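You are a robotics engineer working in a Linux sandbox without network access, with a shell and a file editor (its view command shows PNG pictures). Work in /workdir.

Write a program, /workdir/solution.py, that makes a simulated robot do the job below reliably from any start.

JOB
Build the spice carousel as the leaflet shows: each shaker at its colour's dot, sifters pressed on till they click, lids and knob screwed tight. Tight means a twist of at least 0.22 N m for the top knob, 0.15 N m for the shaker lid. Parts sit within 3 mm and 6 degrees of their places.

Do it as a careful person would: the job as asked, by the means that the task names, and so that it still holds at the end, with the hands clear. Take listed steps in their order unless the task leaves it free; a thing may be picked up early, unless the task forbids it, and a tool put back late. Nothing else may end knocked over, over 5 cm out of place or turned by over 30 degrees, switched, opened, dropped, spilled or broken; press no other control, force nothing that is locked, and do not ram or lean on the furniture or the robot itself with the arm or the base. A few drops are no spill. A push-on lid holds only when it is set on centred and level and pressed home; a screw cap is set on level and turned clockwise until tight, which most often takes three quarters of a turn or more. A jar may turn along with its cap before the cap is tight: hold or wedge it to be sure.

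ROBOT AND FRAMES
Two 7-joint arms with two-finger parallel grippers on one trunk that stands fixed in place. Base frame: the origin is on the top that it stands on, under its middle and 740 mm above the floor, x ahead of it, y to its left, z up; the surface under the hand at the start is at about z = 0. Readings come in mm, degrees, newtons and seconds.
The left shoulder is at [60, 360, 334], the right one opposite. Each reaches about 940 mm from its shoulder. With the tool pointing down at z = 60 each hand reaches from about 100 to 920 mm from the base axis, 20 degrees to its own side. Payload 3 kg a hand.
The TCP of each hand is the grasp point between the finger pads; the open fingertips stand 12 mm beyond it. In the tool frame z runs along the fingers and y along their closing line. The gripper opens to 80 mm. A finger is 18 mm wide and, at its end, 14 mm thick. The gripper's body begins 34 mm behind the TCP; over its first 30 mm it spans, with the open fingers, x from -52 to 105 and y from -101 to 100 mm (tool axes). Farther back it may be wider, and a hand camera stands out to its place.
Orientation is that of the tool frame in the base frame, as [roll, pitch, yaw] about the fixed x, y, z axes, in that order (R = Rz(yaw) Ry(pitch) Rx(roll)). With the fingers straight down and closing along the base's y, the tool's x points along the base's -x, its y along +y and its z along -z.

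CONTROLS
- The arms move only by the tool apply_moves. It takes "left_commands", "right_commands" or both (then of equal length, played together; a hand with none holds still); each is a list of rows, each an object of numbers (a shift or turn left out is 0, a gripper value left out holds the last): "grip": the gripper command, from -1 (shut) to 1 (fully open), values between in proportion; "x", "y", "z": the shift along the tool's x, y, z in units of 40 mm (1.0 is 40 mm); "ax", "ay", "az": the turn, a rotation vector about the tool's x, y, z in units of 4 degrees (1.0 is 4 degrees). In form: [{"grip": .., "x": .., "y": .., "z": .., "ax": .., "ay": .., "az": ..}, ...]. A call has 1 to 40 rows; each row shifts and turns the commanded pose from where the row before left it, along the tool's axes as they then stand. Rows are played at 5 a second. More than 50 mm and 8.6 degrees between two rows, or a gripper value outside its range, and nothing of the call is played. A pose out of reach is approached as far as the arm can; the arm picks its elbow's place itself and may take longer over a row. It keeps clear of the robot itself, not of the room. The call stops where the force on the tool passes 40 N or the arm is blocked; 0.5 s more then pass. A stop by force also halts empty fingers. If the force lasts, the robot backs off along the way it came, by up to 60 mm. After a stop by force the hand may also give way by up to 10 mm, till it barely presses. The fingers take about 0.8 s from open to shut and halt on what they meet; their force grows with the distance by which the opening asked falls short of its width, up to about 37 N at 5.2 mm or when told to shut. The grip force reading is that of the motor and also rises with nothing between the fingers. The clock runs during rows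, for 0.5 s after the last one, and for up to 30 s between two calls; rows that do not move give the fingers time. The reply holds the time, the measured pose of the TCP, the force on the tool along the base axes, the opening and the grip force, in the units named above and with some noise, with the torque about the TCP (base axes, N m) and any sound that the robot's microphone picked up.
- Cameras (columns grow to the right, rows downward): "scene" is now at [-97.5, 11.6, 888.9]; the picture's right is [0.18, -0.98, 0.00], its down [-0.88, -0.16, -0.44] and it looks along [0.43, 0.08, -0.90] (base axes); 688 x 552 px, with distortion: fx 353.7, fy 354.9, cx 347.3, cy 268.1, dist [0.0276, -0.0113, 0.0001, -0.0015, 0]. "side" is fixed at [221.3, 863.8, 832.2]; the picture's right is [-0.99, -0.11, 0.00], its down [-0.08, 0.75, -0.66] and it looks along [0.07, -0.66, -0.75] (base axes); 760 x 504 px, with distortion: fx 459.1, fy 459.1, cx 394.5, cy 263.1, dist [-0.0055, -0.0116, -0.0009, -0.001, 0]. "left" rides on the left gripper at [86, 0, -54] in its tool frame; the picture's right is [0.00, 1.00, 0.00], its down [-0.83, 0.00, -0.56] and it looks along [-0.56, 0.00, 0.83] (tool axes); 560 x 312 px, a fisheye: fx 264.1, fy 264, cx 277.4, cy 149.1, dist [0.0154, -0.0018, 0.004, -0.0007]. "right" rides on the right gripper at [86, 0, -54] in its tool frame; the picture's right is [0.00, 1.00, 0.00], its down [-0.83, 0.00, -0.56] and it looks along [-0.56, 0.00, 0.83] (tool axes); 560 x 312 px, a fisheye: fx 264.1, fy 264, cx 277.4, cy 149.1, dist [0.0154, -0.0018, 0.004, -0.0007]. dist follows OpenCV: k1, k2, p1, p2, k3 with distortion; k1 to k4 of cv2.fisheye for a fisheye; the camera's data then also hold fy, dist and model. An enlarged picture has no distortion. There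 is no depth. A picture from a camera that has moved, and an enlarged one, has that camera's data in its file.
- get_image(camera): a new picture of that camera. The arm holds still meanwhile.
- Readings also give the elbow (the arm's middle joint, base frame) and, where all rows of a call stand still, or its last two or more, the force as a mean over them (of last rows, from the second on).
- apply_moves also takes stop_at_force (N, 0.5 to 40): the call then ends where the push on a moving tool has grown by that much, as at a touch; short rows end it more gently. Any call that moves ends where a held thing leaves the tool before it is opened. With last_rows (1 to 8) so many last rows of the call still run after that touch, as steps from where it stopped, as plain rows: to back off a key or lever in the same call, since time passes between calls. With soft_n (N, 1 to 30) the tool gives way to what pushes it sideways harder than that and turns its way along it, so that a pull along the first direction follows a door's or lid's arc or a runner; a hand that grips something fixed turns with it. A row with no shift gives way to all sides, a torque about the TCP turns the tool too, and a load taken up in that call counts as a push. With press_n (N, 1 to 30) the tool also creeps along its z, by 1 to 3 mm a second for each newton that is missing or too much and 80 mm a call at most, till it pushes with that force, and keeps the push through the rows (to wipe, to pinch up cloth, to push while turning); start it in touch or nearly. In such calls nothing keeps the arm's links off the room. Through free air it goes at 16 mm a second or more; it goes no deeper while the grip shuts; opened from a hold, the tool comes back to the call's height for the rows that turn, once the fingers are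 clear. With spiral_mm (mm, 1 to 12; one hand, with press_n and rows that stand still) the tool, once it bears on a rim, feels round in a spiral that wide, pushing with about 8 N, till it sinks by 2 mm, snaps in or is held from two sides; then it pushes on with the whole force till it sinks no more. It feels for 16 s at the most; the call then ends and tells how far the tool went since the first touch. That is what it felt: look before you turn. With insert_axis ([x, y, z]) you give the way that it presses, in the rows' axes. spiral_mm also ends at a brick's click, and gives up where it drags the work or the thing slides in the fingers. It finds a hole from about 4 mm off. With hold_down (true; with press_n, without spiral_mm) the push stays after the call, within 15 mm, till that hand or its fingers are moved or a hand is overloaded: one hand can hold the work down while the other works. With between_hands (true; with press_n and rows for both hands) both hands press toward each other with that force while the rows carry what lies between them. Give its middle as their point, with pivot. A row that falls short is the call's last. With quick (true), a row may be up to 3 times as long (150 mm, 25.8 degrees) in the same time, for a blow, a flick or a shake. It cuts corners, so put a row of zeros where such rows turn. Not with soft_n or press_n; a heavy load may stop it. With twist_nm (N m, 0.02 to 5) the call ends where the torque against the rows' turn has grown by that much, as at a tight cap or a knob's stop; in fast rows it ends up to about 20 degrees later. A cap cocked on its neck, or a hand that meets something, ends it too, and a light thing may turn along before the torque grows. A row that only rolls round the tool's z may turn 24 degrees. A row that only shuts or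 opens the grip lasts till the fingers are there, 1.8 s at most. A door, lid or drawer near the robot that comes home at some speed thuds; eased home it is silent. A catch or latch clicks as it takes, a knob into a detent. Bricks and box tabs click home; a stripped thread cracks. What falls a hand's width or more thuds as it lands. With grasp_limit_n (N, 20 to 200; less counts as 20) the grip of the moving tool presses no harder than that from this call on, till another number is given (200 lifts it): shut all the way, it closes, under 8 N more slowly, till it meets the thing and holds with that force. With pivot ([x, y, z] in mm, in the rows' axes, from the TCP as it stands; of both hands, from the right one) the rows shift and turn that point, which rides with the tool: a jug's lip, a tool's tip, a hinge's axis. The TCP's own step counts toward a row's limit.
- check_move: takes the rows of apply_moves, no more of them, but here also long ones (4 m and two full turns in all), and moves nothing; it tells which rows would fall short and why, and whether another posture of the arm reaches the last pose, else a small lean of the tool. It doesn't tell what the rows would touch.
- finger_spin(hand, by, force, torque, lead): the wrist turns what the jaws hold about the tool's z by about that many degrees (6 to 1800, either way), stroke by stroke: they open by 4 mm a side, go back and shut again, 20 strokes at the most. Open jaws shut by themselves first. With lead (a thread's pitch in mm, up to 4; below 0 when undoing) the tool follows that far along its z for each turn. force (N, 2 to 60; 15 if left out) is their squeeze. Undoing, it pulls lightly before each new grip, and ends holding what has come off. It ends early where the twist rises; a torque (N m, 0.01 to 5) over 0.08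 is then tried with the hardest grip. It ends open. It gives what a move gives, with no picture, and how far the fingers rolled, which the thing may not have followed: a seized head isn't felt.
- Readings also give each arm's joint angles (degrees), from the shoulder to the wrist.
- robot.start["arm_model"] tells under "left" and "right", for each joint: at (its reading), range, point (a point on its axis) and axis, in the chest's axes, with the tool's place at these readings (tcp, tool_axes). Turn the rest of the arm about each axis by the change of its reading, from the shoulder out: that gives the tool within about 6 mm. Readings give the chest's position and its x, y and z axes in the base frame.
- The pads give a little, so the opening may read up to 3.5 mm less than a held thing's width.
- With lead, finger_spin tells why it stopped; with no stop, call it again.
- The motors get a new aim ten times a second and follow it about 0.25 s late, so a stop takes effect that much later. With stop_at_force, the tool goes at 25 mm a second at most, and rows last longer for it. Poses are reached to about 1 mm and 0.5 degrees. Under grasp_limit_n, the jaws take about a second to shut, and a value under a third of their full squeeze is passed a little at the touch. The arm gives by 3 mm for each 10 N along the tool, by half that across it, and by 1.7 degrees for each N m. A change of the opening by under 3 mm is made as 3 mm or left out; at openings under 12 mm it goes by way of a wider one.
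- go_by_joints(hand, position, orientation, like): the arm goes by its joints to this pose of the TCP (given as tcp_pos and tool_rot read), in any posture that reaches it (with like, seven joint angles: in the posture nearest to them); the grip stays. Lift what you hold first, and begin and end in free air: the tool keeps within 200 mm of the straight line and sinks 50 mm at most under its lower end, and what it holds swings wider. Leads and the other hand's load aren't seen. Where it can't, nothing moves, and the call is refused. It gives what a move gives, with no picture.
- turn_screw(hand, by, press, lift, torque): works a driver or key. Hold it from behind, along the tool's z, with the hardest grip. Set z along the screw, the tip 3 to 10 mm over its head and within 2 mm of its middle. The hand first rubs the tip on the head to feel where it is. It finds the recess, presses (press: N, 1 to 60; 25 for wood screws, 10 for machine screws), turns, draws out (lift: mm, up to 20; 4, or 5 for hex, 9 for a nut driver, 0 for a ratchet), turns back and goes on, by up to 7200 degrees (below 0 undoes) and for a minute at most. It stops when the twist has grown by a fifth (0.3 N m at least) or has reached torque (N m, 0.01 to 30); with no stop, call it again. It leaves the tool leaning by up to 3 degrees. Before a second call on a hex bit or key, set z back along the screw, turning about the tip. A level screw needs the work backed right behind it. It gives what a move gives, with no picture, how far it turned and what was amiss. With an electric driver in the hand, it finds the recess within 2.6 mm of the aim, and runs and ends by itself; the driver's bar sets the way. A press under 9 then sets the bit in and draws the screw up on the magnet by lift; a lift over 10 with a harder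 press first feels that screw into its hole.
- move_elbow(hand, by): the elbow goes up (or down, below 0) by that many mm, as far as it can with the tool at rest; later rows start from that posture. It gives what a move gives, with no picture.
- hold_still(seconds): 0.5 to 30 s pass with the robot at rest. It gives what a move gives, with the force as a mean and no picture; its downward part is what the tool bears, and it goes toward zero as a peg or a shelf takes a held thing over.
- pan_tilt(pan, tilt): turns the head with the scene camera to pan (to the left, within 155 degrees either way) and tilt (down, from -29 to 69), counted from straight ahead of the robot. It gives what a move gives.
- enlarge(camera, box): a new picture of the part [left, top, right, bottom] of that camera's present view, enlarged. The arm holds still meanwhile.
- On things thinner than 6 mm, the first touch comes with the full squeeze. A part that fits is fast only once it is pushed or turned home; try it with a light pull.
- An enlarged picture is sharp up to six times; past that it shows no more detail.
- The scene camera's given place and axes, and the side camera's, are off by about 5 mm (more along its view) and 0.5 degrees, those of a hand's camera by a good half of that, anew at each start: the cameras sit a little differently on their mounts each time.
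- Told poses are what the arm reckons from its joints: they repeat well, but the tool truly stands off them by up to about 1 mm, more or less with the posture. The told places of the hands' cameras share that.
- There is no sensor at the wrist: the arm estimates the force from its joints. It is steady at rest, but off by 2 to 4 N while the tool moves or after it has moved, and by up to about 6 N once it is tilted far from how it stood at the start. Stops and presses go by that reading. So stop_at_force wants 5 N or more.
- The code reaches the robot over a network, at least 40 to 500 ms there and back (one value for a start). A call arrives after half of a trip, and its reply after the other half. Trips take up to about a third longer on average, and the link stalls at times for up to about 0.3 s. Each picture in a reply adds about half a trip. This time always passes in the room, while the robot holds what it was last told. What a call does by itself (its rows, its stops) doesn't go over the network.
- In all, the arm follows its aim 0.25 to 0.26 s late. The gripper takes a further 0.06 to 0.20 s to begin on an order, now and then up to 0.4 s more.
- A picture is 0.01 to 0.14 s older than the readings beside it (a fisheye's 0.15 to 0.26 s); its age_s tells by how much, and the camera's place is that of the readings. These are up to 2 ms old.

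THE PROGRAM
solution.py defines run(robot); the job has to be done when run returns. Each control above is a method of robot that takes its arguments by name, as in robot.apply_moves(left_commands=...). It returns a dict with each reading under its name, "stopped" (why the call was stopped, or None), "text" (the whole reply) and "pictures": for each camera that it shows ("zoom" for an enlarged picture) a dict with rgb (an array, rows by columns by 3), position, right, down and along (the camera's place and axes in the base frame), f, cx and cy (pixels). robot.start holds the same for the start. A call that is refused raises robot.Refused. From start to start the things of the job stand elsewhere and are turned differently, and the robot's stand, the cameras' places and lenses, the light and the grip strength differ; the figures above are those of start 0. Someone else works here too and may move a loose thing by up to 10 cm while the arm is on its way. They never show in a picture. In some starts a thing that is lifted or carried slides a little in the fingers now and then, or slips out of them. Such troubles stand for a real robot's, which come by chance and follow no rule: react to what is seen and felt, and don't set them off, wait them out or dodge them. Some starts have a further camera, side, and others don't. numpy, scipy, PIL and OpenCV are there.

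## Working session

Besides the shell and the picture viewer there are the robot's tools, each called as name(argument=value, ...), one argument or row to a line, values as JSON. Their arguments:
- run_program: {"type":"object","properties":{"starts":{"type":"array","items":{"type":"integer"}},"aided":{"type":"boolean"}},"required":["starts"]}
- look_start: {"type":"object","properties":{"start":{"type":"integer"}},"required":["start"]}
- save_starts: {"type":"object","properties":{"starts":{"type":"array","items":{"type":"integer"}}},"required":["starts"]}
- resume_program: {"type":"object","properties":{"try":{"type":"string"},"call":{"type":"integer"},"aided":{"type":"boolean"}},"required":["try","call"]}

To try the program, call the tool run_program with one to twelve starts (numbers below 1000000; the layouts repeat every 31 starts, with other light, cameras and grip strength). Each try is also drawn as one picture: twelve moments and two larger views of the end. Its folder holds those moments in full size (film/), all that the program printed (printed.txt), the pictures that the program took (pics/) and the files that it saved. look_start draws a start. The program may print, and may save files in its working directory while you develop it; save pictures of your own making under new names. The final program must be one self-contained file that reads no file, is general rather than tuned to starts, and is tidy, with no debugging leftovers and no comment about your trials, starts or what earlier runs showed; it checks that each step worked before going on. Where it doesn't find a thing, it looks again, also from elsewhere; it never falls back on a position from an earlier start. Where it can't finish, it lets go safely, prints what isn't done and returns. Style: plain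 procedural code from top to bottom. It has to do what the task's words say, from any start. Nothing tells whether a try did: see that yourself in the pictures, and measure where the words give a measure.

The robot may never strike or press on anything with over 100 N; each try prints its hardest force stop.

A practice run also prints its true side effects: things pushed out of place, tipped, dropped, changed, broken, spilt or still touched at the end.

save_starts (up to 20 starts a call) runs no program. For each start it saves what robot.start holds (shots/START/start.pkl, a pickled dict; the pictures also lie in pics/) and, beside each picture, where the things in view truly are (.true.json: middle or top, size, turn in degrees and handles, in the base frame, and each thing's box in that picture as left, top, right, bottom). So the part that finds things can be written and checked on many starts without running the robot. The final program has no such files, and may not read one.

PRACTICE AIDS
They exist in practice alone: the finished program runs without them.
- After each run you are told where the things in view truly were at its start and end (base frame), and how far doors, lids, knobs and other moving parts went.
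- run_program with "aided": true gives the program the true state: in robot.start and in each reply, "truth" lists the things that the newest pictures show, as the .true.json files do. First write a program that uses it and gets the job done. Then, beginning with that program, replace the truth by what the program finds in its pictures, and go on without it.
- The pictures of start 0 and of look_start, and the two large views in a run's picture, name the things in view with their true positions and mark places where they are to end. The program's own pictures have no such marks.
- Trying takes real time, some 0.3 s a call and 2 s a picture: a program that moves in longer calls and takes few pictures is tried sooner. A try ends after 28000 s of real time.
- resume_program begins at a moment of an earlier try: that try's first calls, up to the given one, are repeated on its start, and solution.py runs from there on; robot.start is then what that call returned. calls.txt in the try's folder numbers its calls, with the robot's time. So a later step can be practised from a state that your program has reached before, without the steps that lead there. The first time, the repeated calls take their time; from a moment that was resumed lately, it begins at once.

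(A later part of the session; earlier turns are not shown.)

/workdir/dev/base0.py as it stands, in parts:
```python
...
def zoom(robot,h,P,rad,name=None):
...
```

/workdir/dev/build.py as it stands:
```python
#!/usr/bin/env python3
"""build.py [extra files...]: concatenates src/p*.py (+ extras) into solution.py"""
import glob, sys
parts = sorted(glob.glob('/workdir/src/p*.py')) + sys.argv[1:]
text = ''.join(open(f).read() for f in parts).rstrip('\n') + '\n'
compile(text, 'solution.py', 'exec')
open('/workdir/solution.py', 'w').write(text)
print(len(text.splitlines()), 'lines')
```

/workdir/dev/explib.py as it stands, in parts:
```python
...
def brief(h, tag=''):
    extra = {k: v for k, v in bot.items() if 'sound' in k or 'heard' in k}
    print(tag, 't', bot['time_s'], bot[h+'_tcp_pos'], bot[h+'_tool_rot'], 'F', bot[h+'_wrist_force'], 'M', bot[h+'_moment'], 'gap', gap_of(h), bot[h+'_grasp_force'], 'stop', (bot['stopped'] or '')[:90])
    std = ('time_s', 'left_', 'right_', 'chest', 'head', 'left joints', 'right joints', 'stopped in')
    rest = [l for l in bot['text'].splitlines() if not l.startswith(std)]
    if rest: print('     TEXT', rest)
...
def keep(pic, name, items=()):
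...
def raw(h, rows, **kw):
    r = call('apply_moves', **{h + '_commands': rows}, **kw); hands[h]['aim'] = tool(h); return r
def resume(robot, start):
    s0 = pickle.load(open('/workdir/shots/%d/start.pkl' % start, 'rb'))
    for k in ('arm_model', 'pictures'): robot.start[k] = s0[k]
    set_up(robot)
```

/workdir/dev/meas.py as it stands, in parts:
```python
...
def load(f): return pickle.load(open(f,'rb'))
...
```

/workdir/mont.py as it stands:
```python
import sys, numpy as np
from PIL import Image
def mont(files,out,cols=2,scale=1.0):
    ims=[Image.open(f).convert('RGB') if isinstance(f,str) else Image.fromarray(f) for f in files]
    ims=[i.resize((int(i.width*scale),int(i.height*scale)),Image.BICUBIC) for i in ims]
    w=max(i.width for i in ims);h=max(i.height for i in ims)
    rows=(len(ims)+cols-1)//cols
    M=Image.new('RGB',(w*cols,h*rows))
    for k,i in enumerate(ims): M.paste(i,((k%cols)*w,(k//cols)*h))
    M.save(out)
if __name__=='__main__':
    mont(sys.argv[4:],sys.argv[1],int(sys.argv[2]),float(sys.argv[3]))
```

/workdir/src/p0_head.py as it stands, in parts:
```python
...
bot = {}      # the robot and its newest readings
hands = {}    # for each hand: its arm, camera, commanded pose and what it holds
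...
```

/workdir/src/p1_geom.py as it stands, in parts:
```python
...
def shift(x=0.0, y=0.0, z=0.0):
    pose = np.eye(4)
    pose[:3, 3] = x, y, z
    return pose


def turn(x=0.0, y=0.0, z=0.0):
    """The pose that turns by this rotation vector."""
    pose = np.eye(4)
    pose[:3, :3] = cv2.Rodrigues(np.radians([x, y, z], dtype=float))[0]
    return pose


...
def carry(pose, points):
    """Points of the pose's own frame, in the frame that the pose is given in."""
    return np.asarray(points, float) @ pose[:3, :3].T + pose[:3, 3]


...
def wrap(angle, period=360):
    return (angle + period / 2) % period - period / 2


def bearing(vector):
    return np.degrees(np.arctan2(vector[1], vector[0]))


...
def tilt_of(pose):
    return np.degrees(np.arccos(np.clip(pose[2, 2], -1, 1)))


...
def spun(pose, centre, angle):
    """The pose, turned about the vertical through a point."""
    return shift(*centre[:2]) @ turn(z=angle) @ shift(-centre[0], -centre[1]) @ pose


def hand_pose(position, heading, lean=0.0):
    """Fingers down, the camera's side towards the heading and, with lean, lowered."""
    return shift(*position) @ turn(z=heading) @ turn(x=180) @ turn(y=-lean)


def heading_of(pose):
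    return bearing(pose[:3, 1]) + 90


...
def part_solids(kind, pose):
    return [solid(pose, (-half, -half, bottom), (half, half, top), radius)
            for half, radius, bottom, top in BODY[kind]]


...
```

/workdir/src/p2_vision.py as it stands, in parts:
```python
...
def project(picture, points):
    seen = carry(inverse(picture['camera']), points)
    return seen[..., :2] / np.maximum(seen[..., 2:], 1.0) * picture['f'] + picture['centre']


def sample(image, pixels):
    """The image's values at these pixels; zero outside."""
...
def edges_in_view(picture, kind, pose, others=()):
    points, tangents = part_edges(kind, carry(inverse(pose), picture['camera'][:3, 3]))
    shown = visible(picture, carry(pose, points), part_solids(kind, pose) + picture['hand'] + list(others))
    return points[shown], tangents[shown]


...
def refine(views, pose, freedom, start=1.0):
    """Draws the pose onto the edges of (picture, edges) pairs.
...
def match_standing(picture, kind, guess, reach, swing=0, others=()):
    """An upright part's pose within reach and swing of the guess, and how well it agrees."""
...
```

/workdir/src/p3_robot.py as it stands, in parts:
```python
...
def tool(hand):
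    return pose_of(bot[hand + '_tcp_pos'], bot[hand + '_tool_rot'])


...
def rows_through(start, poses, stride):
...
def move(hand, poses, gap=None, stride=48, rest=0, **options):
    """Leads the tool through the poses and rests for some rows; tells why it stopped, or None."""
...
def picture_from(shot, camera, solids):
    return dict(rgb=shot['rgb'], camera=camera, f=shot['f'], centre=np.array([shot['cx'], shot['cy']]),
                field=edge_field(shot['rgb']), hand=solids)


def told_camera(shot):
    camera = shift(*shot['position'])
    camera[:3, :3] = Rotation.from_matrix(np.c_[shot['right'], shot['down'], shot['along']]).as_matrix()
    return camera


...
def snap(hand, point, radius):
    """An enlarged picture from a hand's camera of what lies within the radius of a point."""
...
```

```bash
cd /workdir && dev/p 200 | head -70
```

```text
/workdir/runs/011_start6
  locate right sifter [245.44 -67.93   3.84] 0.0 agree 0.79
  locate right sifter [244.82 -68.28   4.51] 0.0 agree 0.78
  locate right sifter [244.35 -68.09   4.1 ] 0.0 agree 0.79
  locate right sifter [241.85 -65.63   4.21] 0.0 agree 0.79
  locate right sifter [242.72 -67.63   3.77] 0.0 agree 0.81
  locate right sifter [246.71 -66.5    4.39] 0.0 agree 0.79
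calib right [ -2.27   1.09   4.14  -0.14   0.35  -0.39 244.41 -65.75  -0.54] res [ 0.1   0.55  0.11 -0.29 -0.38 -0.51  0.08  0.46  0.67 -0.03  0.09 -0.52 -0.23  0.65 -0.04  0.14 -0.24 -0.39 -0.04 -0.8
  locate right rack [343.51 188.16  22.81] 18.0 agree 0.66
pocket [304.64 134.7   28.81] -126.02289102098561
  locate right shaker [419.24 -44.65   0.52] 151.6 agree 0.80
at grip t 360.0 [419.6, -44.8, 56.0] [179.9, 12.0, -118.0] F [-0.7, 0.3, -0.5] M [-0.04, -0.22, 0.05] gap 64.0 0.2 stop 
shut t 362.0 [419.4, -44.7, 56.1] [179.9, 12.0, -118.2] F [-0.7, 0.6, -1.0] M [-0.08, -0.3, -0.05] gap 43.7 32.9 stop 
lifted t 363.5 [419.3, -45.0, 71.4] [179.9, 12.0, -118.2] F [-1.5, 0.4, -3.2] M [0.03, -0.33, 0.07] gap 43.7 32.8 stop 
  in hand shaker shift(tool) [-1.47 -0.38  0.5 ] turn [ 0.   -1.35  0.  ] agree 0.62 was 0.33
over t 367.2 [304.3, 135.3, 180.2] [179.9, 10.4, -126.2] F [0.1, 0.5, -1.3] M [-0.12, -0.27, 0.02] gap 43.7 32.9 stop 
  locate right rack [343.29 188.13  22.58] 17.9 agree 0.44
near t 369.6 [304.8, 135.1, 113.3] [179.9, 10.4, -126.1] F [-0.4, -0.7, -2.3] M [0.13, -0.16, 0.2] gap 43.7 33.0 stop 
  locate right rack [343.37 187.86  22.65] 17.9 agree 0.41
  in hand shaker shift(tool) [-0.01 -0.11  0.06] turn [-0.   -0.08 -0.  ] agree 0.60 was 0.58
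down t 373.4 [304.5, 135.2, 85.6] [180.0, 10.8, -126.1] F [-0.1, 0.4, -0.7] M [0.01, -0.08, 0.03] gap 43.7 33.1 stop stopped in row 1 (right hand): the force on the tool changed by as much as was aske
bottom [305.11 135.22  29.76]
open t 374.9 [304.6, 135.1, 85.5] [-180.0, 10.8, -126.2] F [0.0, 0.2, -1.1] M [-0.02, -0.06, 0.02] gap 53.4 0.1 stop 
  locate right shaker [303.54 133.88  29.32] 143.7 agree 0.74
  locate right sifter [244.43 -65.64  -0.47] 0.0 agree 0.74
at grip t 384.0 [244.9, -65.6, 14.2] [-179.9, 12.0, -130.3] F [-1.0, 0.3, -1.1] M [-0.05, -0.29, 0.1] gap 56.6 0.0 stop 
shut t 386.0 [244.8, -65.8, 14.2] [-179.9, 12.0, -130.3] F [-1.1, 0.3, -1.0] M [-0.05, -0.3, 0.11] gap 35.1 33.2 stop 
lifted t 387.5 [244.8, -65.6, 28.9] [-179.9, 12.0, -130.3] F [1.4, 0.5, -3.1] M [-0.06, 0.01, 0.13] gap 35.1 32.8 stop 
  in hand sifter shift(tool) [-0.31 -0.29  0.01] turn [ 0.   -0.06 -0.  ] agree 0.69 was 0.35
over t 391.5 [302.8, 133.9, 164.4] [-179.7, 12.0, -125.7] F [-0.3, -0.8, -2.3] M [-0.05, -0.32, 0.11] gap 35.1 33.2 stop 
  locate right shaker [303.88 133.9   29.46] 143.7 agree 0.72
near t 393.7 [303.7, 133.9, 131.8] [180.0, 11.6, -126.3] F [-0.3, -0.6, -2.0] M [-0.06, -0.06, 0.16] gap 35.1 33.3 stop 
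  in hand sifter shift(tool) [ 0.07  0.1  -0.04] turn [0. 0. 0.] agree 0.65 was 0.62
touch t 395.9 [303.9, 134.2, 125.7] [179.9, 11.6, -126.3] F [0.6, 0.5, -1.2] M [0.0, -0.13, 0.17] gap 35.1 32.8 stop stopped in row 1 (right hand): the force on the tool changed by as much as was aske
bottom rel [ 0.16  0.21 81.66]
push 0 t 396.9 [304.0, 134.4, 125.4] [180.0, 11.7, -126.3] F [0.2, 0.1, 1.3] M [0.04, -0.27, 0.08] gap 35.1 33.2 stop 
   bottom rel [ 0.29  0.42 81.36]
push 1 t 398.1 [303.7, 134.6, 125.0] [-180.0, 12.1, -126.4] F [1.1, -1.4, 4.5] M [0.07, -0.3, -0.02] gap 35.1 32.2 stop 
   bottom rel [ 0.05  0.7  80.96]
push 2 t 399.2 [304.1, 134.9, 123.4] [-180.0, 12.0, -126.4] F [0.3, -0.9, 4.3] M [0.12, -0.37, 0.07] gap 34.7 33.1 stop 
   bottom rel [ 0.44  0.98 79.36]
push 3 t 400.2 [303.8, 134.8, 122.7] [-180.0, 12.1, -126.4] F [-0.3, -0.7, 5.6] M [0.21, -0.22, -0.01] gap 34.7 33.1 stop 
   bottom rel [ 0.15  0.9  78.66]
push 4 t 401.4 [303.2, 134.7, 121.0] [179.9, 11.8, -126.3] F [-0.8, 0.9, 5.4] M [0.0, -0.07, 0.04] gap 34.7 32.8 stop 
   bottom rel [-0.51  0.75 76.96]
push 5 t 402.4 [303.6, 135.2, 120.6] [179.9, 11.8, -126.4] F [-0.3, 1.0, 7.9] M [0.07, 0.01, 0.13] gap 34.7 32.9 stop 
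   bottom rel [-0.11  1.25 76.56]
push 6 t 403.6 [304.0, 135.5, 119.8] [179.8, 11.9, -126.4] F [0.3, -0.1, 9.8] M [0.25, 0.07, 0.14] gap 34.7 32.5 stop 
   bottom rel [ 0.28  1.59 75.76]
push 7 t 404.7 [304.1, 135.5, 119.3] [179.8, 11.9, -126.4] F [0.1, -0.1, 11.4] M [0.11, 0.09, 0.15] gap 34.7 32.7 stop 
   bottom rel [ 0.38  1.59 75.26]
push 8 t 405.8 [304.1, 135.5, 119.2] [179.9, 12.0, -126.4] F [-0.6, -1.2, 14.7] M [0.08, 0.07, 0.14] gap 34.7 32.5 stop 
   bottom rel [ 0.42  1.59 75.16]
push 9 t 406.9 [304.2, 135.5, 118.3] [-179.9, 12.1, -126.3] F [-0.6, -2.1, 15.9] M [0.06, -0.1, 0.06] gap 35.1 32.7 stop 
     TEXT ['heard: snap']
   bottom rel [ 0.57  1.58 74.26]
  in hand sifter shift(tool) [-0.06 -0.13 -0.18] turn [ 0.   -0.59  0.  ] agree 0.61 was 0.44
open t 409.2 [303.4, 134.3, 116.4] [-179.9, 12.1, -126.4] F [0.1, 0.4, -1.4] M [0.11, -0.15, 0.18] gap 49.9 0.1 stop 
  locate right sifter [303.84 135.03 104.55] 143.7 agree 0.72
  locate right shaker [303.93 135.15  28.49] 144.2 agree 0.41
   !! spare -90.0 [ 38.21   8.05   0.   163.51 -26.75  -4.2   15.17]
  locate right lid [334.29 -86.47  -0.18] 0.0 agree 0.78
at grip t 418.5 [333.9, -85.8, 22.1] [-179.9, 12.2, -130.0] F [0.3, -0.6, -2.9] M [0.22, -0.2, -0.04] gap 64.0 0.0 stop 
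shut t 420.4 [333.9, -85.9, 22.2] [-179.9, 12.2, -130.0] F [0.2, -0.5, -2.9] M [0.23, -0.21, -0.04] gap 42.5 32.9 stop 
lifted t 422.0 [333.5, -86.2, 36.4] [-179.9, 12.2, -130.0] F [0.2, 0.6, -2.5] M [-0.04, 0.03, -0.11] gap 42.5 32.8 stop 
  in hand lid shift(tool) [-0.43 -0.27  0.33] turn [ 0.   -0.56  0.  ] agree 0.65 was 0.50
over t 427.7 [304.3, 135.3, 171.9] [-179.9, 11.6, -126.0] F [0.0, 0.7, -0.9] M [-0.21, 0.02, 0.14] gap 42.5 32.7 stop 
  locate right shaker [303.84 135.07  28.34] 144.2 agree 0.40
near t 429.9 [303.8, 135.2, 139.2] [-180.0, 11.5, -126.1] F [-0.7, -0.4, -1.4] M [-0.04, -0.15, 0.03] gap 42.5 32.8 stop 
touch t 432.0 [304.0, 135.9, 119.9] [-179.9, 11.5, -126.1] F [0.1, 0.4, -1.2] M [-0.01, -0.02, -0.01] gap 42.5 33.0 stop stopped in row 1 (right hand): the force on the tool changed by as much as was 
```

```bash
cd /workdir && cat > dev/exp4.py <<'E'
def run(robot):
    resume(robot, 6)
    h = 'right'
    hands[h]['mount'] = np.array([-2.2712, 1.0864, 4.1422, -0.138, 0.3527, -0.3948])
    c = np.array([303.9, 135.2, 0]); a = -126.0
    jar = shift(303.84, 135.07, 28.4) @ turn(z=144.2)
    def arc(start, angle, sink=0.0):
        n = int(abs(angle) / 8.2) + 1
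        return [shift(z=-sink * k / n) @ spun(start, c, angle * k / n) for k in range(1, n + 1)]
    move(h, [shift(z=-1.5) @ tool(h)], rest=1); brief(h, 'pressed')
    move(h, arc(hands[h]['aim'], -45, 0.4), twist_nm=0.25); brief(h, 'first')
    z = tool(h)[2, 3]
    for k in range(12):
        move(h, [], gap=54); 
        move(h, arc(tool(h), wrap(a + 45 - heading_of(tool(h)))) + [hand_pose([c[0], c[1], z], a + 45, 12)], rest=2)
        pic = snap(h, [c[0], c[1], 105], 35)
        lid, ag = match_standing(pic, 'lid', shift(c[0], c[1], z - 22), 3)
        e = edges_in_view(pic, 'lid', lid)
        lid2 = refine([(pic, e)], lid, [[1, 0, 0, 0, 0, 0], [0, 1, 0, 0, 0, 0], [0, 0, 3, 0, 0, 0], [0, 0, 0, 3, 0, 0], [0, 0, 0, 0, 3, 0]])
        keep(pic, 'lid', [('lid', lid2)])
        print('   lid', lid[:3, 3], 'free', lid2[:3, 3], 'tilt %.1f' % tilt_of(lid2), '%.2f' % ag)
        move(h, [], gap=0)
        move(h, arc(shift(z=-1.2) @ hands[h]['aim'], -90, 0.8), twist_nm=0.25); brief(h, 'stroke %d' % k)
        z = tool(h)[2, 3]
        if bot['stopped']: break
    for k in range(14):
        if wrap(heading_of(tool(h)) - a) < -50: break
        raw(h, rows_through(tool(h), [spun(tool(h), c, -2)], 40) + [{'z': 0}] * 2); brief(h, 'inch')
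        if bot[h + '_moment'][2] > 1.0: break
E
python3 dev/build.py dev/explib.py dev/exp4.py; tail -2 runs/011_start6/calls.txt
```

```text
629 lines
158 432.0 s apply_moves
159 432.4 s enlarge
```

resume_program(
  try="runs/011_start6",
  call=158,
)

```text
start 6: the program ran to its end; ended at 497 s after 33 calls; force stops 0; side effects: spice garlic lid is still touched; picture: runs/012_start6/film.png
truly, at the start (base frame, mm): carousel foot middle [344.0, 182.0, 79.0], turned -5.0 degrees; glide ring middle [485.0, 219.0, 5.0], turned -90.0 degrees; jar rack middle [395.0, 552.0, 31.0], turned -137.0 degrees; handle sleeve middle [281.0, 317.0, 30.0], turned -159.0 degrees; cumin shaker middle [419.0, -244.0, 42.0], turned 154.0 degrees; chilli shaker middle [419.0, -44.0, 42.0], turned 152.0 degrees; garlic shaker middle [614.0, -162.0, 42.0], turned 66.0 degrees; oregano shaker middle [513.0, -50.0, 42.0], turned 81.0 degrees; paprika shaker middle [500.0, -229.0, 42.0], turned -28.0 degrees; top knob middle [505.0, 317.0, 12.0], turned -104.0 degrees; sifter middle [347.0, 64.0, 5.0], turned -166.0 degrees; shaker lid middle [438.0, 65.0, 12.0], turned 35.0 degrees; sifter middle [244.0, -66.0, 5.0], turned 165.0 degrees; shaker lid middle [411.0, -121.0, 12.0], turned -109.0 degrees; sifter middle [155.0, -63.0, 5.0], turned -120.0 degrees; shaker lid middle [334.0, -86.0, 12.0], turned -80.0 degrees
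truly, at the end (base frame, mm): jar rack middle [344.0, 188.0, 54.0], turned 180.0 degrees; handle sleeve middle [344.0, 188.0, 115.0], turned 168.0 degrees; cumin shaker middle [419.0, -244.0, 42.0], turned 154.0 degrees; chilli shaker middle [305.0, 135.0, 71.0], turned 139.0 degrees; garlic shaker middle [614.0, -162.0, 42.0], turned 66.0 degrees; oregano shaker middle [513.0, -50.0, 42.0], turned 81.0 degrees; paprika shaker middle [500.0, -229.0, 42.0], turned -28.0 degrees; top knob middle [344.0, 189.0, 157.0], turned -175.0 degrees; sifter middle [347.0, 64.0, 5.0], turned -166.0 degrees; shaker lid middle [438.0, 65.0, 12.0], turned 35.0 degrees; sifter middle [304.0, 135.0, 110.0], turned 163.0 degrees; shaker lid middle [411.0, -121.0, 12.0], turned -109.0 degrees; sifter middle [155.0, -63.0, 5.0], turned -120.0 degrees; shaker lid middle [304.0, 135.0, 107.0], turned -125.0 degrees; sifter middle [193.0, -249.0, 5.0], turned -60.0 degrees; shaker lid middle [339.0, -286.0, 12.0], turned -15.0 degrees
pressed t 433.3 [303.8, 135.8, 119.9] [-179.9, 11.5, -126.1] F [-0.1, 0.0, 0.8] M [-0.02, -0.02, 0.0] gap 42.5 33.2 stop 
first t 435.8 [303.9, 135.3, 119.4] [-179.8, 11.8, -171.0] F [-0.4, 1.0, 0.1] M [-0.16, -0.23, 0.14] gap 42.5 33.2 stop 
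   lid [304.06 135.34  96.9 ] free [304.03 135.64  96.9 ] tilt 0.5 0.73
stroke 0 t 446.7 [304.4, 135.0, 118.4] [179.8, 12.5, -171.1] F [1.0, 1.8, 1.6] M [-0.29, -0.27, -0.09] gap 42.5 32.6 stop 
   lid [304.95 135.16  96.18] free [304.87 135.46  96.17] tilt 0.5 0.70
stroke 1 t 457.3 [305.8, 134.6, 117.5] [179.5, 11.9, -171.3] F [1.4, 2.0, 0.8] M [0.08, -0.16, 0.08] gap 42.5 32.8 stop 
   lid [305.16 135.18  95.76] free [305.11 135.5   95.75] tilt 0.5 0.70
stroke 2 t 468.0 [304.1, 135.2, 116.2] [179.7, 12.1, -171.1] F [2.7, 1.3, 2.2] M [0.04, -0.2, -0.05] gap 42.5 32.4 stop 
   lid [305.09 134.99  95.08] free [305.01 135.33  95.06] tilt 0.5 0.69
stroke 3 t 479.9 [304.3, 135.4, 115.2] [179.8, 11.6, -155.0] F [-1.4, 0.3, 1.4] M [-0.19, -0.06, 0.01] gap 42.5 32.7 stop stopped in row 11 (right hand): the torque grew by the amount asked; the commanded pose is
inch t 481.4 [305.0, 135.5, 115.4] [179.8, 11.8, -156.9] F [-0.3, 0.2, -1.2] M [-0.16, -0.28, 0.05] gap 42.5 32.4 stop 
inch t 482.9 [304.9, 135.5, 115.3] [179.7, 11.7, -158.8] F [-0.7, -0.2, -1.8] M [0.07, -0.2, 0.08] gap 42.5 32.8 stop 
inch t 484.5 [305.0, 135.6, 115.3] [179.7, 11.7, -160.8] F [-0.1, 0.5, -1.1] M [0.12, -0.29, 0.08] gap 42.5 32.7 stop 
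inch t 485.9 [305.2, 135.6, 115.3] [179.6, 11.7, -162.9] F [0.3, -0.1, -1.6] M [0.04, -0.23, 0.09] gap 42.5 32.6 stop 
inch t 487.4 [305.2, 135.6, 115.3] [179.7, 11.7, -164.9] F [0.4, -1.1, -1.6] M [0.06, -0.23, 0.01] gap 42.5 32.9 stop 
inch t 489.0 [305.3, 135.6, 115.2] [179.7, 11.7, -166.8] F [0.2, -0.9, -1.6] M [0.03, -0.13, 0.02] gap 42.5 32.8 stop 
inch t 490.5 [305.3, 135.6, 115.2] [179.7, 11.6, -168.8] F [0.8, -0.5, -3.1] M [0.1, -0.12, 0.08] gap 42.5 33.1 stop 
inch t 492.2 [305.3, 135.6, 115.2] [179.8, 11.6, -171.0] F [0.8, -0.7, -2.0] M [0.07, -0.01, -0.02] gap 42.5 32.9 stop 
inch t 493.6 [305.4, 135.6, 115.2] [179.8, 11.6, -172.7] F [-0.2, -0.7, -1.8] M [0.11, -0.2, -0.01] gap 42.5 32.5 stop 
inch t 495.1 [305.4, 135.5, 115.1] [179.8, 11.6, -175.1] F [0.1, -0.6, -0.5] M [0.05, 0.01, 0.21] gap 42.5 33.1 stop 
inch t 496.6 [305.4, 135.6, 115.1] [179.8, 11.6, -177.0] F [-0.2, 0.4, -1.0] M [-0.11, -0.09, 0.1] gap 42.5 33.9 stop
```

```bash
cd /workdir && dev/p 170 | head -22
```

```text
/workdir/runs/012_start6
pressed t 433.3 [303.8, 135.8, 119.9] [-179.9, 11.5, -126.1] F [-0.1, 0.0, 0.8] M [-0.02, -0.02, 0.0] gap 42.5 33.2 stop 
first t 435.8 [303.9, 135.3, 119.4] [-179.8, 11.8, -171.0] F [-0.4, 1.0, 0.1] M [-0.16, -0.23, 0.14] gap 42.5 33.2 stop 
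   lid [304.06 135.34  96.9 ] free [304.03 135.64  96.9 ] tilt 0.5 0.73
stroke 0 t 446.7 [304.4, 135.0, 118.4] [179.8, 12.5, -171.1] F [1.0, 1.8, 1.6] M [-0.29, -0.27, -0.09] gap 42.5 32.6 stop 
   lid [304.95 135.16  96.18] free [304.87 135.46  96.17] tilt 0.5 0.70
stroke 1 t 457.3 [305.8, 134.6, 117.5] [179.5, 11.9, -171.3] F [1.4, 2.0, 0.8] M [0.08, -0.16, 0.08] gap 42.5 32.8 stop 
   lid [305.16 135.18  95.76] free [305.11 135.5   95.75] tilt 0.5 0.70
stroke 2 t 468.0 [304.1, 135.2, 116.2] [179.7, 12.1, -171.1] F [2.7, 1.3, 2.2] M [0.04, -0.2, -0.05] gap 42.5 32.4 stop 
   lid [305.09 134.99  95.08] free [305.01 135.33  95.06] tilt 0.5 0.69
stroke 3 t 479.9 [304.3, 135.4, 115.2] [179.8, 11.6, -155.0] F [-1.4, 0.3, 1.4] M [-0.19, -0.06, 0.01] gap 42.5 32.7 stop stopped in row 11 (right hand): the torque grew 
inch t 481.4 [305.0, 135.5, 115.4] [179.8, 11.8, -156.9] F [-0.3, 0.2, -1.2] M [-0.16, -0.28, 0.05] gap 42.5 32.4 stop 
inch t 482.9 [304.9, 135.5, 115.3] [179.7, 11.7, -158.8] F [-0.7, -0.2, -1.8] M [0.07, -0.2, 0.08] gap 42.5 32.8 stop 
inch t 484.5 [305.0, 135.6, 115.3] [179.7, 11.7, -160.8] F [-0.1, 0.5, -1.1] M [0.12, -0.29, 0.08] gap 42.5 32.7 stop 
inch t 485.9 [305.2, 135.6, 115.3] [179.6, 11.7, -162.9] F [0.3, -0.1, -1.6] M [0.04, -0.23, 0.09] gap 42.5 32.6 stop 
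inch t 487.4 [305.2, 135.6, 115.3] [179.7, 11.7, -164.9] F [0.4, -1.1, -1.6] M [0.06, -0.23, 0.01] gap 42.5 32.9 stop 
inch t 489.0 [305.3, 135.6, 115.2] [179.7, 11.7, -166.8] F [0.2, -0.9, -1.6] M [0.03, -0.13, 0.02] gap 42.5 32.8 stop 
inch t 490.5 [305.3, 135.6, 115.2] [179.7, 11.6, -168.8] F [0.8, -0.5, -3.1] M [0.1, -0.12, 0.08] gap 42.5 33.1 stop 
inch t 492.2 [305.3, 135.6, 115.2] [179.8, 11.6, -171.0] F [0.8, -0.7, -2.0] M [0.07, -0.01, -0.02] gap 42.5 32.9 stop 
inch t 493.6 [305.4, 135.6, 115.2] [179.8, 11.6, -172.7] F [-0.2, -0.7, -1.8] M [0.11, -0.2, -0.01] gap 42.5 32.5 stop 
inch t 495.1 [305.4, 135.5, 115.1] [179.8, 11.6, -175.1] F [0.1, -0.6, -0.5] M [0.05, 0.01, 0.21] gap 42.5 33.1 stop 
inch t 496.6 [305.4, 135.6, 115.1] [179.8, 11.6, -177.0] F [-0.2, 0.4, -1.0] M [-0.11, -0.09, 0.1] gap 42.5 33.9 stop 
```

```bash
cd /workdir && cat > dev/exp4.py <<'E'
def run(robot):
    resume(robot, 6)
    h = 'right'
    hands[h]['mount'] = np.array([-2.2712, 1.0864, 4.1422, -0.138, 0.3527, -0.3948])
    c = np.array([304.9, 135.3, 0]); a = -126.0
    def arc(start, angle, sink=0.0):
        n = int(abs(angle) / 8.2) + 1
        return [shift(z=-sink * k / n) @ spun(start, c, angle * k / n) for k in range(1, n + 1)]
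    z = 116.5
    for k in range(8):
        move(h, [], gap=54); 
        move(h, arc(tool(h), wrap(a + 45 - heading_of(tool(h)))) + [hand_pose([c[0], c[1], z], a + 45, 12)], rest=2)
        pic = snap(h, [c[0], c[1], 95], 45)
        lid, ag = match_standing(pic, 'lid', shift(c[0], c[1], z - 22), 3)
        jar, ag2 = match_standing(pic, 'shaker', shift(c[0], c[1], 28.5) @ turn(z=141), 3, 6, part_solids('lid', lid))
        keep(pic, 'lid', [('lid', lid), ('shaker', jar)])
        print('   lid', lid[:3, 3], '%.2f' % ag, 'jar', jar[:3, 3], round(bearing(jar[:3, 0]), 1), '%.2f' % ag2)
        z = lid[2, 3] + 22
        move(h, [], gap=0)
        move(h, arc(shift(z=-0.5) @ hands[h]['aim'], -90, 0.6), twist_nm=0.35); brief(h, 'stroke %d' % k)
        if bot['stopped']: break
    move(h, [], gap=54); 
    move(h, arc(tool(h), wrap(a + 45 - heading_of(tool(h)))), rest=2); move(h, [], gap=0)
    for k in range(30):
        raw(h, rows_through(tool(h), [spun(tool(h), c, -2)], 40) + [{'z': 0}] * 2); brief(h, 'inch')
        if bot[h + '_moment'][2] > 1.3 or bot['stopped']: break
E
python3 dev/build.py dev/explib.py dev/exp4.py; tail -1 runs/012_start6/calls.txt
```

```text
626 lines
191 496.6 s apply_moves
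```

resume_program(
  try="runs/012_start6",
  call=191,
)

```text
start 6: the program ran to its end; ended at 569 s after 43 calls; force stops 0; side effects: spice garlic lid is still touched; picture: runs/013_start6/film.png
truly, at the start (base frame, mm): carousel foot middle [344.0, 182.0, 79.0], turned -5.0 degrees; glide ring middle [485.0, 219.0, 5.0], turned -90.0 degrees; jar rack middle [395.0, 552.0, 31.0], turned -137.0 degrees; handle sleeve middle [281.0, 317.0, 30.0], turned -159.0 degrees; cumin shaker middle [419.0, -244.0, 42.0], turned 154.0 degrees; chilli shaker middle [419.0, -44.0, 42.0], turned 152.0 degrees; garlic shaker middle [614.0, -162.0, 42.0], turned 66.0 degrees; oregano shaker middle [513.0, -50.0, 42.0], turned 81.0 degrees; paprika shaker middle [500.0, -229.0, 42.0], turned -28.0 degrees; top knob middle [505.0, 317.0, 12.0], turned -104.0 degrees; sifter middle [347.0, 64.0, 5.0], turned -166.0 degrees; shaker lid middle [438.0, 65.0, 12.0], turned 35.0 degrees; sifter middle [244.0, -66.0, 5.0], turned 165.0 degrees; shaker lid middle [411.0, -121.0, 12.0], turned -109.0 degrees; sifter middle [155.0, -63.0, 5.0], turned -120.0 degrees; shaker lid middle [334.0, -86.0, 12.0], turned -80.0 degrees
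truly, at the end (base frame, mm): jar rack middle [356.0, 184.0, 54.0], turned 165.0 degrees; handle sleeve middle [357.0, 185.0, 115.0], turned 153.0 degrees; cumin shaker middle [419.0, -244.0, 42.0], turned 154.0 degrees; chilli shaker middle [307.0, 143.0, 72.0], turned 124.0 degrees; garlic shaker middle [614.0, -162.0, 42.0], turned 66.0 degrees; oregano shaker middle [513.0, -50.0, 42.0], turned 81.0 degrees; paprika shaker middle [500.0, -229.0, 42.0], turned -28.0 degrees; top knob middle [357.0, 185.0, 157.0], turned 170.0 degrees; sifter middle [347.0, 64.0, 5.0], turned -166.0 degrees; shaker lid middle [438.0, 65.0, 12.0], turned 35.0 degrees; shaker lid middle [411.0, -121.0, 12.0], turned -109.0 degrees; sifter middle [155.0, -63.0, 5.0], turned -120.0 degrees; shaker lid middle [310.0, 143.0, 107.0], turned 84.0 degrees; sifter middle [193.0, -249.0, 5.0], turned -60.0 degrees; shaker lid middle [339.0, -286.0, 12.0], turned -15.0 degrees; shaker lid middle [333.0, -445.0, 12.0], turned -180.0 degrees
22, 0.11, 0.68] gap 42.1 30.2 stop 
inch t 538.7 [303.6, 136.7, 116.2] [179.7, 12.1, -99.9] F [-4.8, 3.1, -2.4] M [0.13, 0.07, 0.6] gap 42.1 30.2 stop 
inch t 540.1 [303.3, 137.1, 116.4] [179.9, 11.9, -101.7] F [-4.9, 3.3, -1.9] M [0.1, 0.21, 0.79] gap 42.1 29.9 stop 
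inch t 541.6 [303.6, 137.5, 116.3] [179.5, 11.8, -103.7] F [-4.8, 4.3, -1.9] M [0.29, 0.15, 0.83] gap 42.1 30.3 stop 
inch t 543.1 [303.8, 138.0, 116.4] [179.7, 11.7, -106.0] F [-3.5, 3.7, -2.5] M [0.25, 0.2, 0.78] gap 42.1 29.9 stop 
inch t 544.7 [303.9, 137.9, 116.5] [179.6, 12.3, -107.7] F [-3.8, 5.4, -1.4] M [0.21, 0.28, 0.85] gap 42.1 30.5 stop 
inch t 546.1 [304.2, 138.4, 116.8] [179.3, 12.1, -109.8] F [-4.0, 4.5, -0.1] M [0.01, 0.22, 0.81] gap 42.1 30.3 stop 
inch t 547.6 [304.1, 138.2, 116.9] [179.5, 12.2, -111.7] F [-3.5, 5.0, -1.7] M [0.25, 0.3, 0.79] gap 42.1 30.7 stop 
inch t 549.1 [304.4, 138.1, 117.0] [179.5, 12.0, -113.9] F [-4.9, 4.2, -0.3] M [0.23, 0.0, 0.75] gap 42.1 31.5 stop 
inch t 550.7 [304.4, 137.7, 117.3] [179.8, 11.8, -115.9] F [-5.9, 2.8, -0.7] M [-0.04, 0.16, 0.74] gap 42.5 31.8 stop 
inch t 552.1 [304.1, 137.5, 117.2] [179.7, 12.1, -117.9] F [-5.8, 1.8, 0.3] M [-0.01, 0.15, 0.6] gap 42.5 32.0 stop 
inch t 553.6 [304.1, 137.6, 117.3] [179.7, 12.1, -119.8] F [-7.3, 2.1, 0.2] M [0.15, 0.19, 0.69] gap 42.5 32.5 stop 
inch t 555.1 [304.1, 137.6, 117.5] [179.8, 11.7, -121.9] F [-6.7, 1.4, -0.9] M [0.2, 0.45, 0.67] gap 42.9 32.6 stop 
inch t 556.6 [304.4, 138.0, 117.6] [179.6, 12.1, -123.9] F [-5.7, 1.8, -0.6] M [0.09, 0.36, 0.57] gap 42.9 32.4 stop 
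inch t 558.1 [304.2, 137.9, 117.7] [179.7, 11.8, -125.9] F [-5.5, 1.4, 0.2] M [0.0, 0.42, 0.59] gap 42.9 33.1 stop 
inch t 559.6 [304.5, 138.1, 117.8] [179.4, 11.7, -128.0] F [-7.7, 3.3, -0.9] M [0.2, 0.27, 0.54] gap 42.9 32.4 stop 
inch t 561.1 [304.8, 138.1, 117.7] [179.5, 11.7, -130.3] F [-7.6, 1.5, -0.9] M [0.28, 0.25, 0.59] gap 42.9 32.8 stop 
inch t 562.6 [304.7, 138.1, 117.8] [179.5, 11.6, -132.1] F [-7.5, 2.0, -0.8] M [0.16, 0.1, 0.52] gap 42.9 32.9 stop 
inch t 564.1 [304.4, 137.9, 117.8] [179.4, 11.7, -133.9] F [-8.5, 3.1, -0.3] M [0.21, 0.31, 0.56] gap 42.5 32.2 stop 
inch t 565.6 [304.7, 138.0, 118.1] [179.3, 11.8, -136.1] F [-8.7, 1.5, 1.1] M [0.21, 0.09, 0.64] gap 42.5 31.7 stop 
inch t 567.1 [304.3, 137.9, 118.3] [179.4, 12.0, -138.1] F [-7.8, 2.4, -0.2] M [0.23, 0.24, 0.71] gap 42.5 31.3 stop 
inch t 568.6 [304.7, 138.2, 118.3] [179.5, 12.2, -139.6] F [-7.3, 3.0, -0.5] M [0.3, 0.18, 0.89] gap 42.5 31.4 stop
```

```bash
cd /workdir && dev/p 150 | head -26
```

```text
/workdir/runs/013_start6
   lid [304.82 135.16  93.75] 0.75 jar [304.72 135.64  27.75] 139.1 0.59
stroke 0 t 507.7 [303.9, 135.3, 115.9] [-179.9, 12.1, -171.1] F [0.3, -1.2, 0.4] M [-0.02, 0.12, 0.06] gap 42.1 33.1 stop 
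   lid [304.78 134.92  93.17] 0.78 jar [304.57 135.7   27.5 ] 139.0 0.58
stroke 1 t 518.2 [305.2, 134.9, 115.7] [-179.9, 11.7, -128.2] F [-1.0, 0.0, -2.9] M [-0.05, -0.19, -0.04] gap 42.5 32.8 stop stopped in row 7 (right h
inch t 525.3 [305.1, 135.3, 115.9] [-179.8, 11.6, -82.9] F [-2.7, -0.3, -2.0] M [-0.03, -0.23, -0.03] gap 42.9 32.2 stop 
inch t 526.8 [305.1, 135.4, 115.9] [-179.9, 11.5, -84.4] F [-2.5, -1.5, -1.1] M [0.0, -0.18, 0.45] gap 42.9 32.7 stop 
inch t 528.3 [305.0, 135.9, 116.0] [179.9, 11.4, -86.1] F [-3.4, -0.8, -2.3] M [0.09, -0.19, 0.46] gap 42.9 32.5 stop 
inch t 529.7 [305.1, 135.5, 116.1] [179.7, 11.9, -88.5] F [-2.8, 0.1, -1.8] M [-0.14, -0.08, 0.42] gap 42.5 32.4 stop 
inch t 531.2 [305.0, 135.0, 115.9] [180.0, 11.5, -90.6] F [-3.8, -2.2, -0.4] M [-0.02, 0.04, 0.43] gap 42.5 30.8 stop 
inch t 532.7 [304.8, 135.4, 116.0] [179.9, 11.5, -92.0] F [-3.3, -0.9, -0.8] M [-0.03, -0.05, 0.61] gap 42.1 31.1 stop 
inch t 534.2 [304.5, 135.4, 116.0] [179.9, 11.5, -93.8] F [-4.0, -1.8, -1.0] M [0.05, 0.05, 0.64] gap 42.1 31.0 stop 
inch t 535.7 [304.1, 135.7, 116.0] [179.9, 11.6, -96.0] F [-3.4, -0.2, -1.7] M [0.01, 0.03, 0.7] gap 42.1 30.5 stop 
inch t 537.2 [304.0, 136.5, 116.1] [179.7, 11.7, -97.7] F [-4.0, 2.2, -2.0] M [0.22, 0.11, 0.68] gap 42.1 30.2 stop 
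inch t 538.7 [303.6, 136.7, 116.2] [179.7, 12.1, -99.9] F [-4.8, 3.1, -2.4] M [0.13, 0.07, 0.6] gap 42.1 30.2 stop 
inch t 540.1 [303.3, 137.1, 116.4] [179.9, 11.9, -101.7] F [-4.9, 3.3, -1.9] M [0.1, 0.21, 0.79] gap 42.1 29.9 stop 
inch t 541.6 [303.6, 137.5, 116.3] [179.5, 11.8, -103.7] F [-4.8, 4.3, -1.9] M [0.29, 0.15, 0.83] gap 42.1 30.3 stop 
inch t 543.1 [303.8, 138.0, 116.4] [179.7, 11.7, -106.0] F [-3.5, 3.7, -2.5] M [0.25, 0.2, 0.78] gap 42.1 29.9 stop 
inch t 544.7 [303.9, 137.9, 116.5] [179.6, 12.3, -107.7] F [-3.8, 5.4, -1.4] M [0.21, 0.28, 0.85] gap 42.1 30.5 stop 
inch t 546.1 [304.2, 138.4, 116.8] [179.3, 12.1, -109.8] F [-4.0, 4.5, -0.1] M [0.01, 0.22, 0.81] gap 42.1 30.3 stop 
inch t 547.6 [304.1, 138.2, 116.9] [179.5, 12.2, -111.7] F [-3.5, 5.0, -1.7] M [0.25, 0.3, 0.79] gap 42.1 30.7 stop 
inch t 549.1 [304.4, 138.1, 117.0] [179.5, 12.0, -113.9] F [-4.9, 4.2, -0.3] M [0.23, 0.0, 0.75] gap 42.1 31.5 stop 
inch t 550.7 [304.4, 137.7, 117.3] [179.8, 11.8, -115.9] F [-5.9, 2.8, -0.7] M [-0.04, 0.16, 0.74] gap 42.5 31.8 stop 
inch t 552.1 [304.1, 137.5, 117.2] [179.7, 12.1, -117.9] F [-5.8, 1.8, 0.3] M [-0.01, 0.15, 0.6] gap 42.5 32.0 stop 
inch t 553.6 [304.1, 137.6, 117.3] [179.7, 12.1, -119.8] F [-7.3, 2.1, 0.2] M [0.15, 0.19, 0.69] gap 42.5 32.5 stop 
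inch t 555.1 [304.1, 137.6, 117.5] [179.8, 11.7, -121.9] F [-6.7, 1.4, -0.9] M [0.2, 0.45, 0.67] gap 42.9 32.6 stop 
```

```bash
cd /workdir && cat >> dev/off.py <<'E'
def startpic(s, cam='scene'):
    p = pickle.load(open('/workdir/shots/%d/start.pkl' % s, 'rb'))['pictures'].get(cam)
    if p is None: return None
    K = np.array([[p['f'], 0, p['cx']], [0, p['fy'], p['cy']], [0, 0, 1]]); K2 = K.copy(); K2[1, 1] = p['f']
    rgb = cv2.undistort(p['rgb'], K, np.array(p['dist']), None, K2)
    return picture_from(dict(p, rgb=rgb), told_camera(p), [])
def topview(pic, z=0, x=(-50, 900), y=(-750, 900), res=2.5):
    X, Y = np.meshgrid(np.arange(x[1], x[0], -res), np.arange(y[1], y[0], -res), indexing='ij')
    return sample(pic['rgb'], project(pic, np.dstack([X, Y, 0 * X + z])))
E
cat > /tmp/t2.py <<'E'
exec(open('/workdir/dev/off.py').read())
ims=[]
for s in (0,2,3,6,9,11,13,14,15):
    im=topview(startpic(s),res=3).copy()
    for y in range(-600,900,300): cv2.line(im,(int((900-y)/3),0),(int((900-y)/3),999),(255,255,0),1)
    for x in range(0,900,300): cv2.line(im,(0,int((900-x)/3)),(999,int((900-x)/3)),(255,255,0),1)
    cv2.putText(im,str(s),(5,300),0,0.8,(255,0,0),2); ims.append(im)
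mont(ims,'/workdir/v/a.png',3,1)
E
python3 /tmp/t2.py
```

```text
(no output)
```

View /workdir/v/a.png

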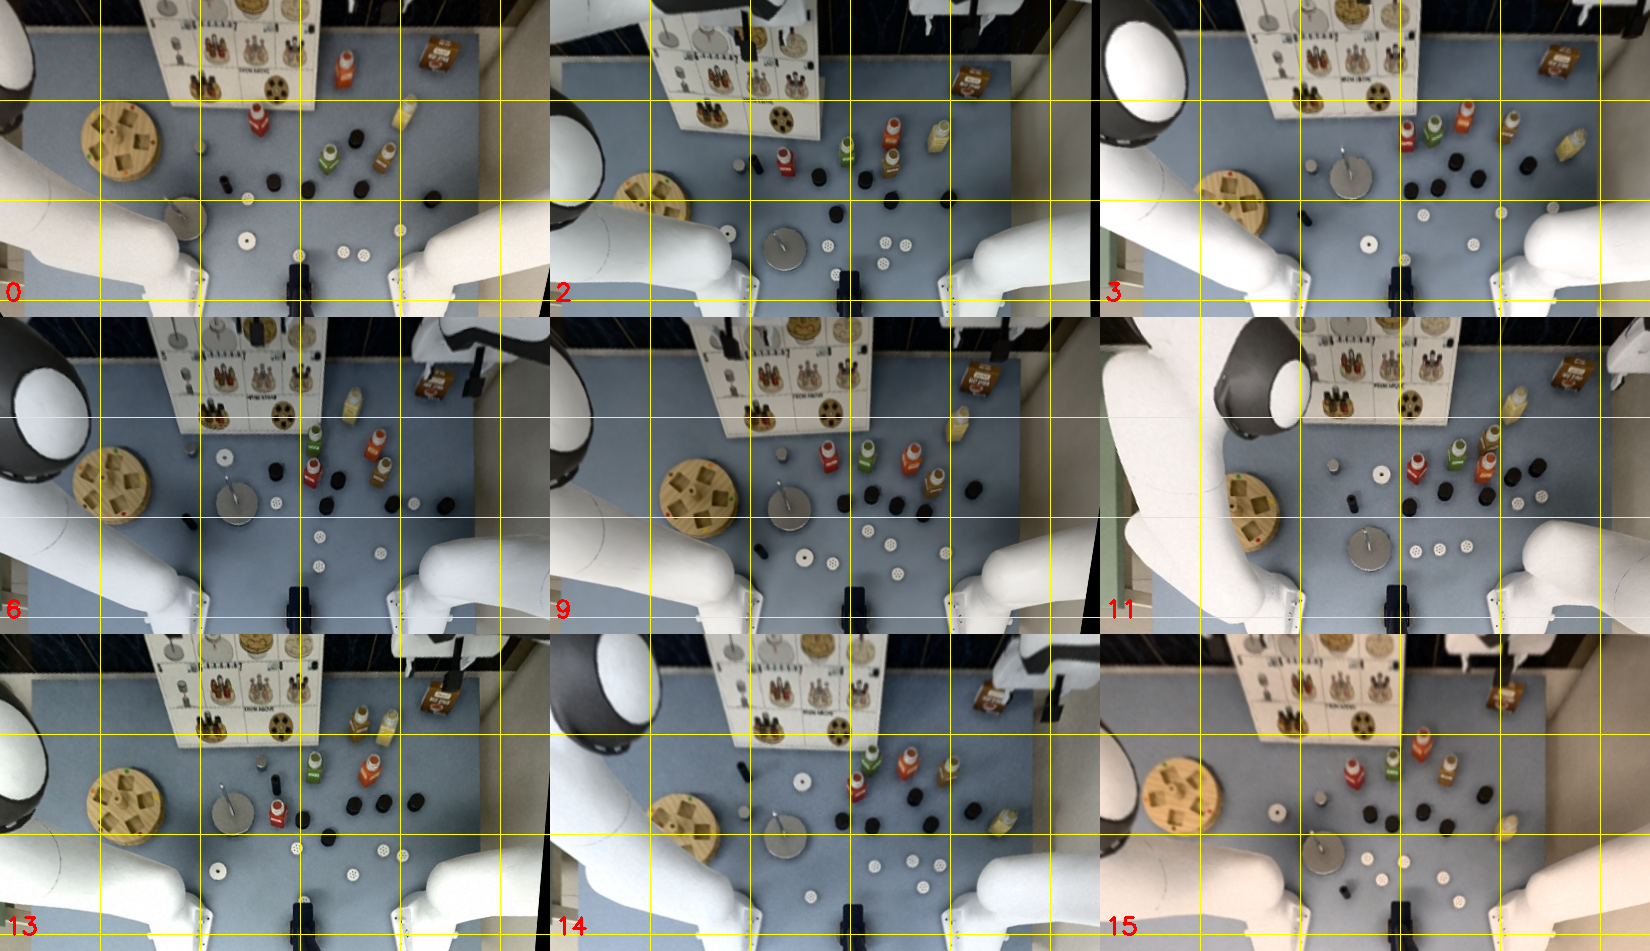

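```bash
cd /workdir && cat > /tmp/t3.py <<'E'
exec(open('/workdir/dev/off.py').read())
from PIL import Image
def jpic(path):
    j=json.load(open(path+'.json')); j['rgb']=np.array(Image.open(path+'.png').convert('RGB'))
    return j
import hashlib
ref=np.array(Image.open('/workdir/runs/002_start0/z_leaf.png').convert('RGB'))
for f in sorted(glob.glob('/workdir/runs/002_start0/pics/*zoom.png')):
    j=jpic(f[:-4])
    if j['rgb'].shape==ref.shape and np.abs(j['rgb'].astype(int)-ref).mean()<1: break
print(f,{k:v for k,v in j.items() if k!='rgb'})
pic=picture_from(j,told_camera(j),[])
uv=np.array([[631.5,112],[50,427.5],[548,514]])
def res(x):
    P=shift(x[0],x[1],2)@turn(z=x[2])@turn(y=-x[3])
    pts=carry(P,[[x[5],-x[4]/2,0],[0,x[4]/2,0],[0,-x[4]/2,0]])
    return (project(pic,pts)-uv).ravel()
r=least_squares(res,[560,170,0,55,430,330]); print(r.x,r.fun)
s=startpic(0,'side'); im=s['rgb'].copy(); x=r.x
P=shift(x[0],x[1],2)@turn(z=x[2])@turn(y=-x[3])
q=project(s,carry(P,[[x[5],-x[4]/2,0],[x[5],x[4]/2,0],[0,x[4]/2,0],[0,-x[4]/2,0]]))
cv2.polylines(im,[q.astype(np.int32)],True,(0,255,0),1)
sc=startpic(0); a=topview(sc,z=-740,x=(-700,1000),y=(-1300,400),res=3.4).copy()
for y in range(-1200,400,200): cv2.line(a,(int((400-y)/3.4),0),(int((400-y)/3.4),999),(255,255,0),1); cv2.putText(a,str(y),(int((400-y)/3.4),490),0,0.4,(255,0,0),1)
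mont([im,a,'/workdir/runs/002_start0/z_mast.png','/workdir/runs/005_start0/o_mastA.png'],'/workdir/v/a.png',2,1)
E
python3 /tmp/t3.py; ls shots/*/pics/000_side.png
```

```text
/workdir/runs/002_start0/pics/001_zoom.png {'position': [-97.5, 11.5, 888.9], 'right': [0.1809, -0.9835, 0.0], 'down': [-0.8834, -0.1625, -0.4395], 'along': [0.4322, 0.0795, -0.8983], 'f': 1308.2, 'cx': 335.3, 'cy': 743.0, 'age_s': 0.021}
[574.34 169.93  -1.7   50.4  429.27 301.62] [ 0. -0. -0.  0. -0.  0.]
shots/0/pics/000_side.png
shots/1/pics/000_side.png
shots/10/pics/000_side.png
shots/11/pics/000_side.png
shots/12/pics/000_side.png
shots/13/pics/000_side.png
shots/14/pics/000_side.png
shots/15/pics/000_side.png
shots/2/pics/000_side.png
shots/3/pics/000_side.png
shots/4/pics/000_side.png
shots/5/pics/000_side.png
shots/6/pics/000_side.png
shots/7/pics/000_side.png
shots/8/pics/000_side.png
shots/9/pics/000_side.png
```

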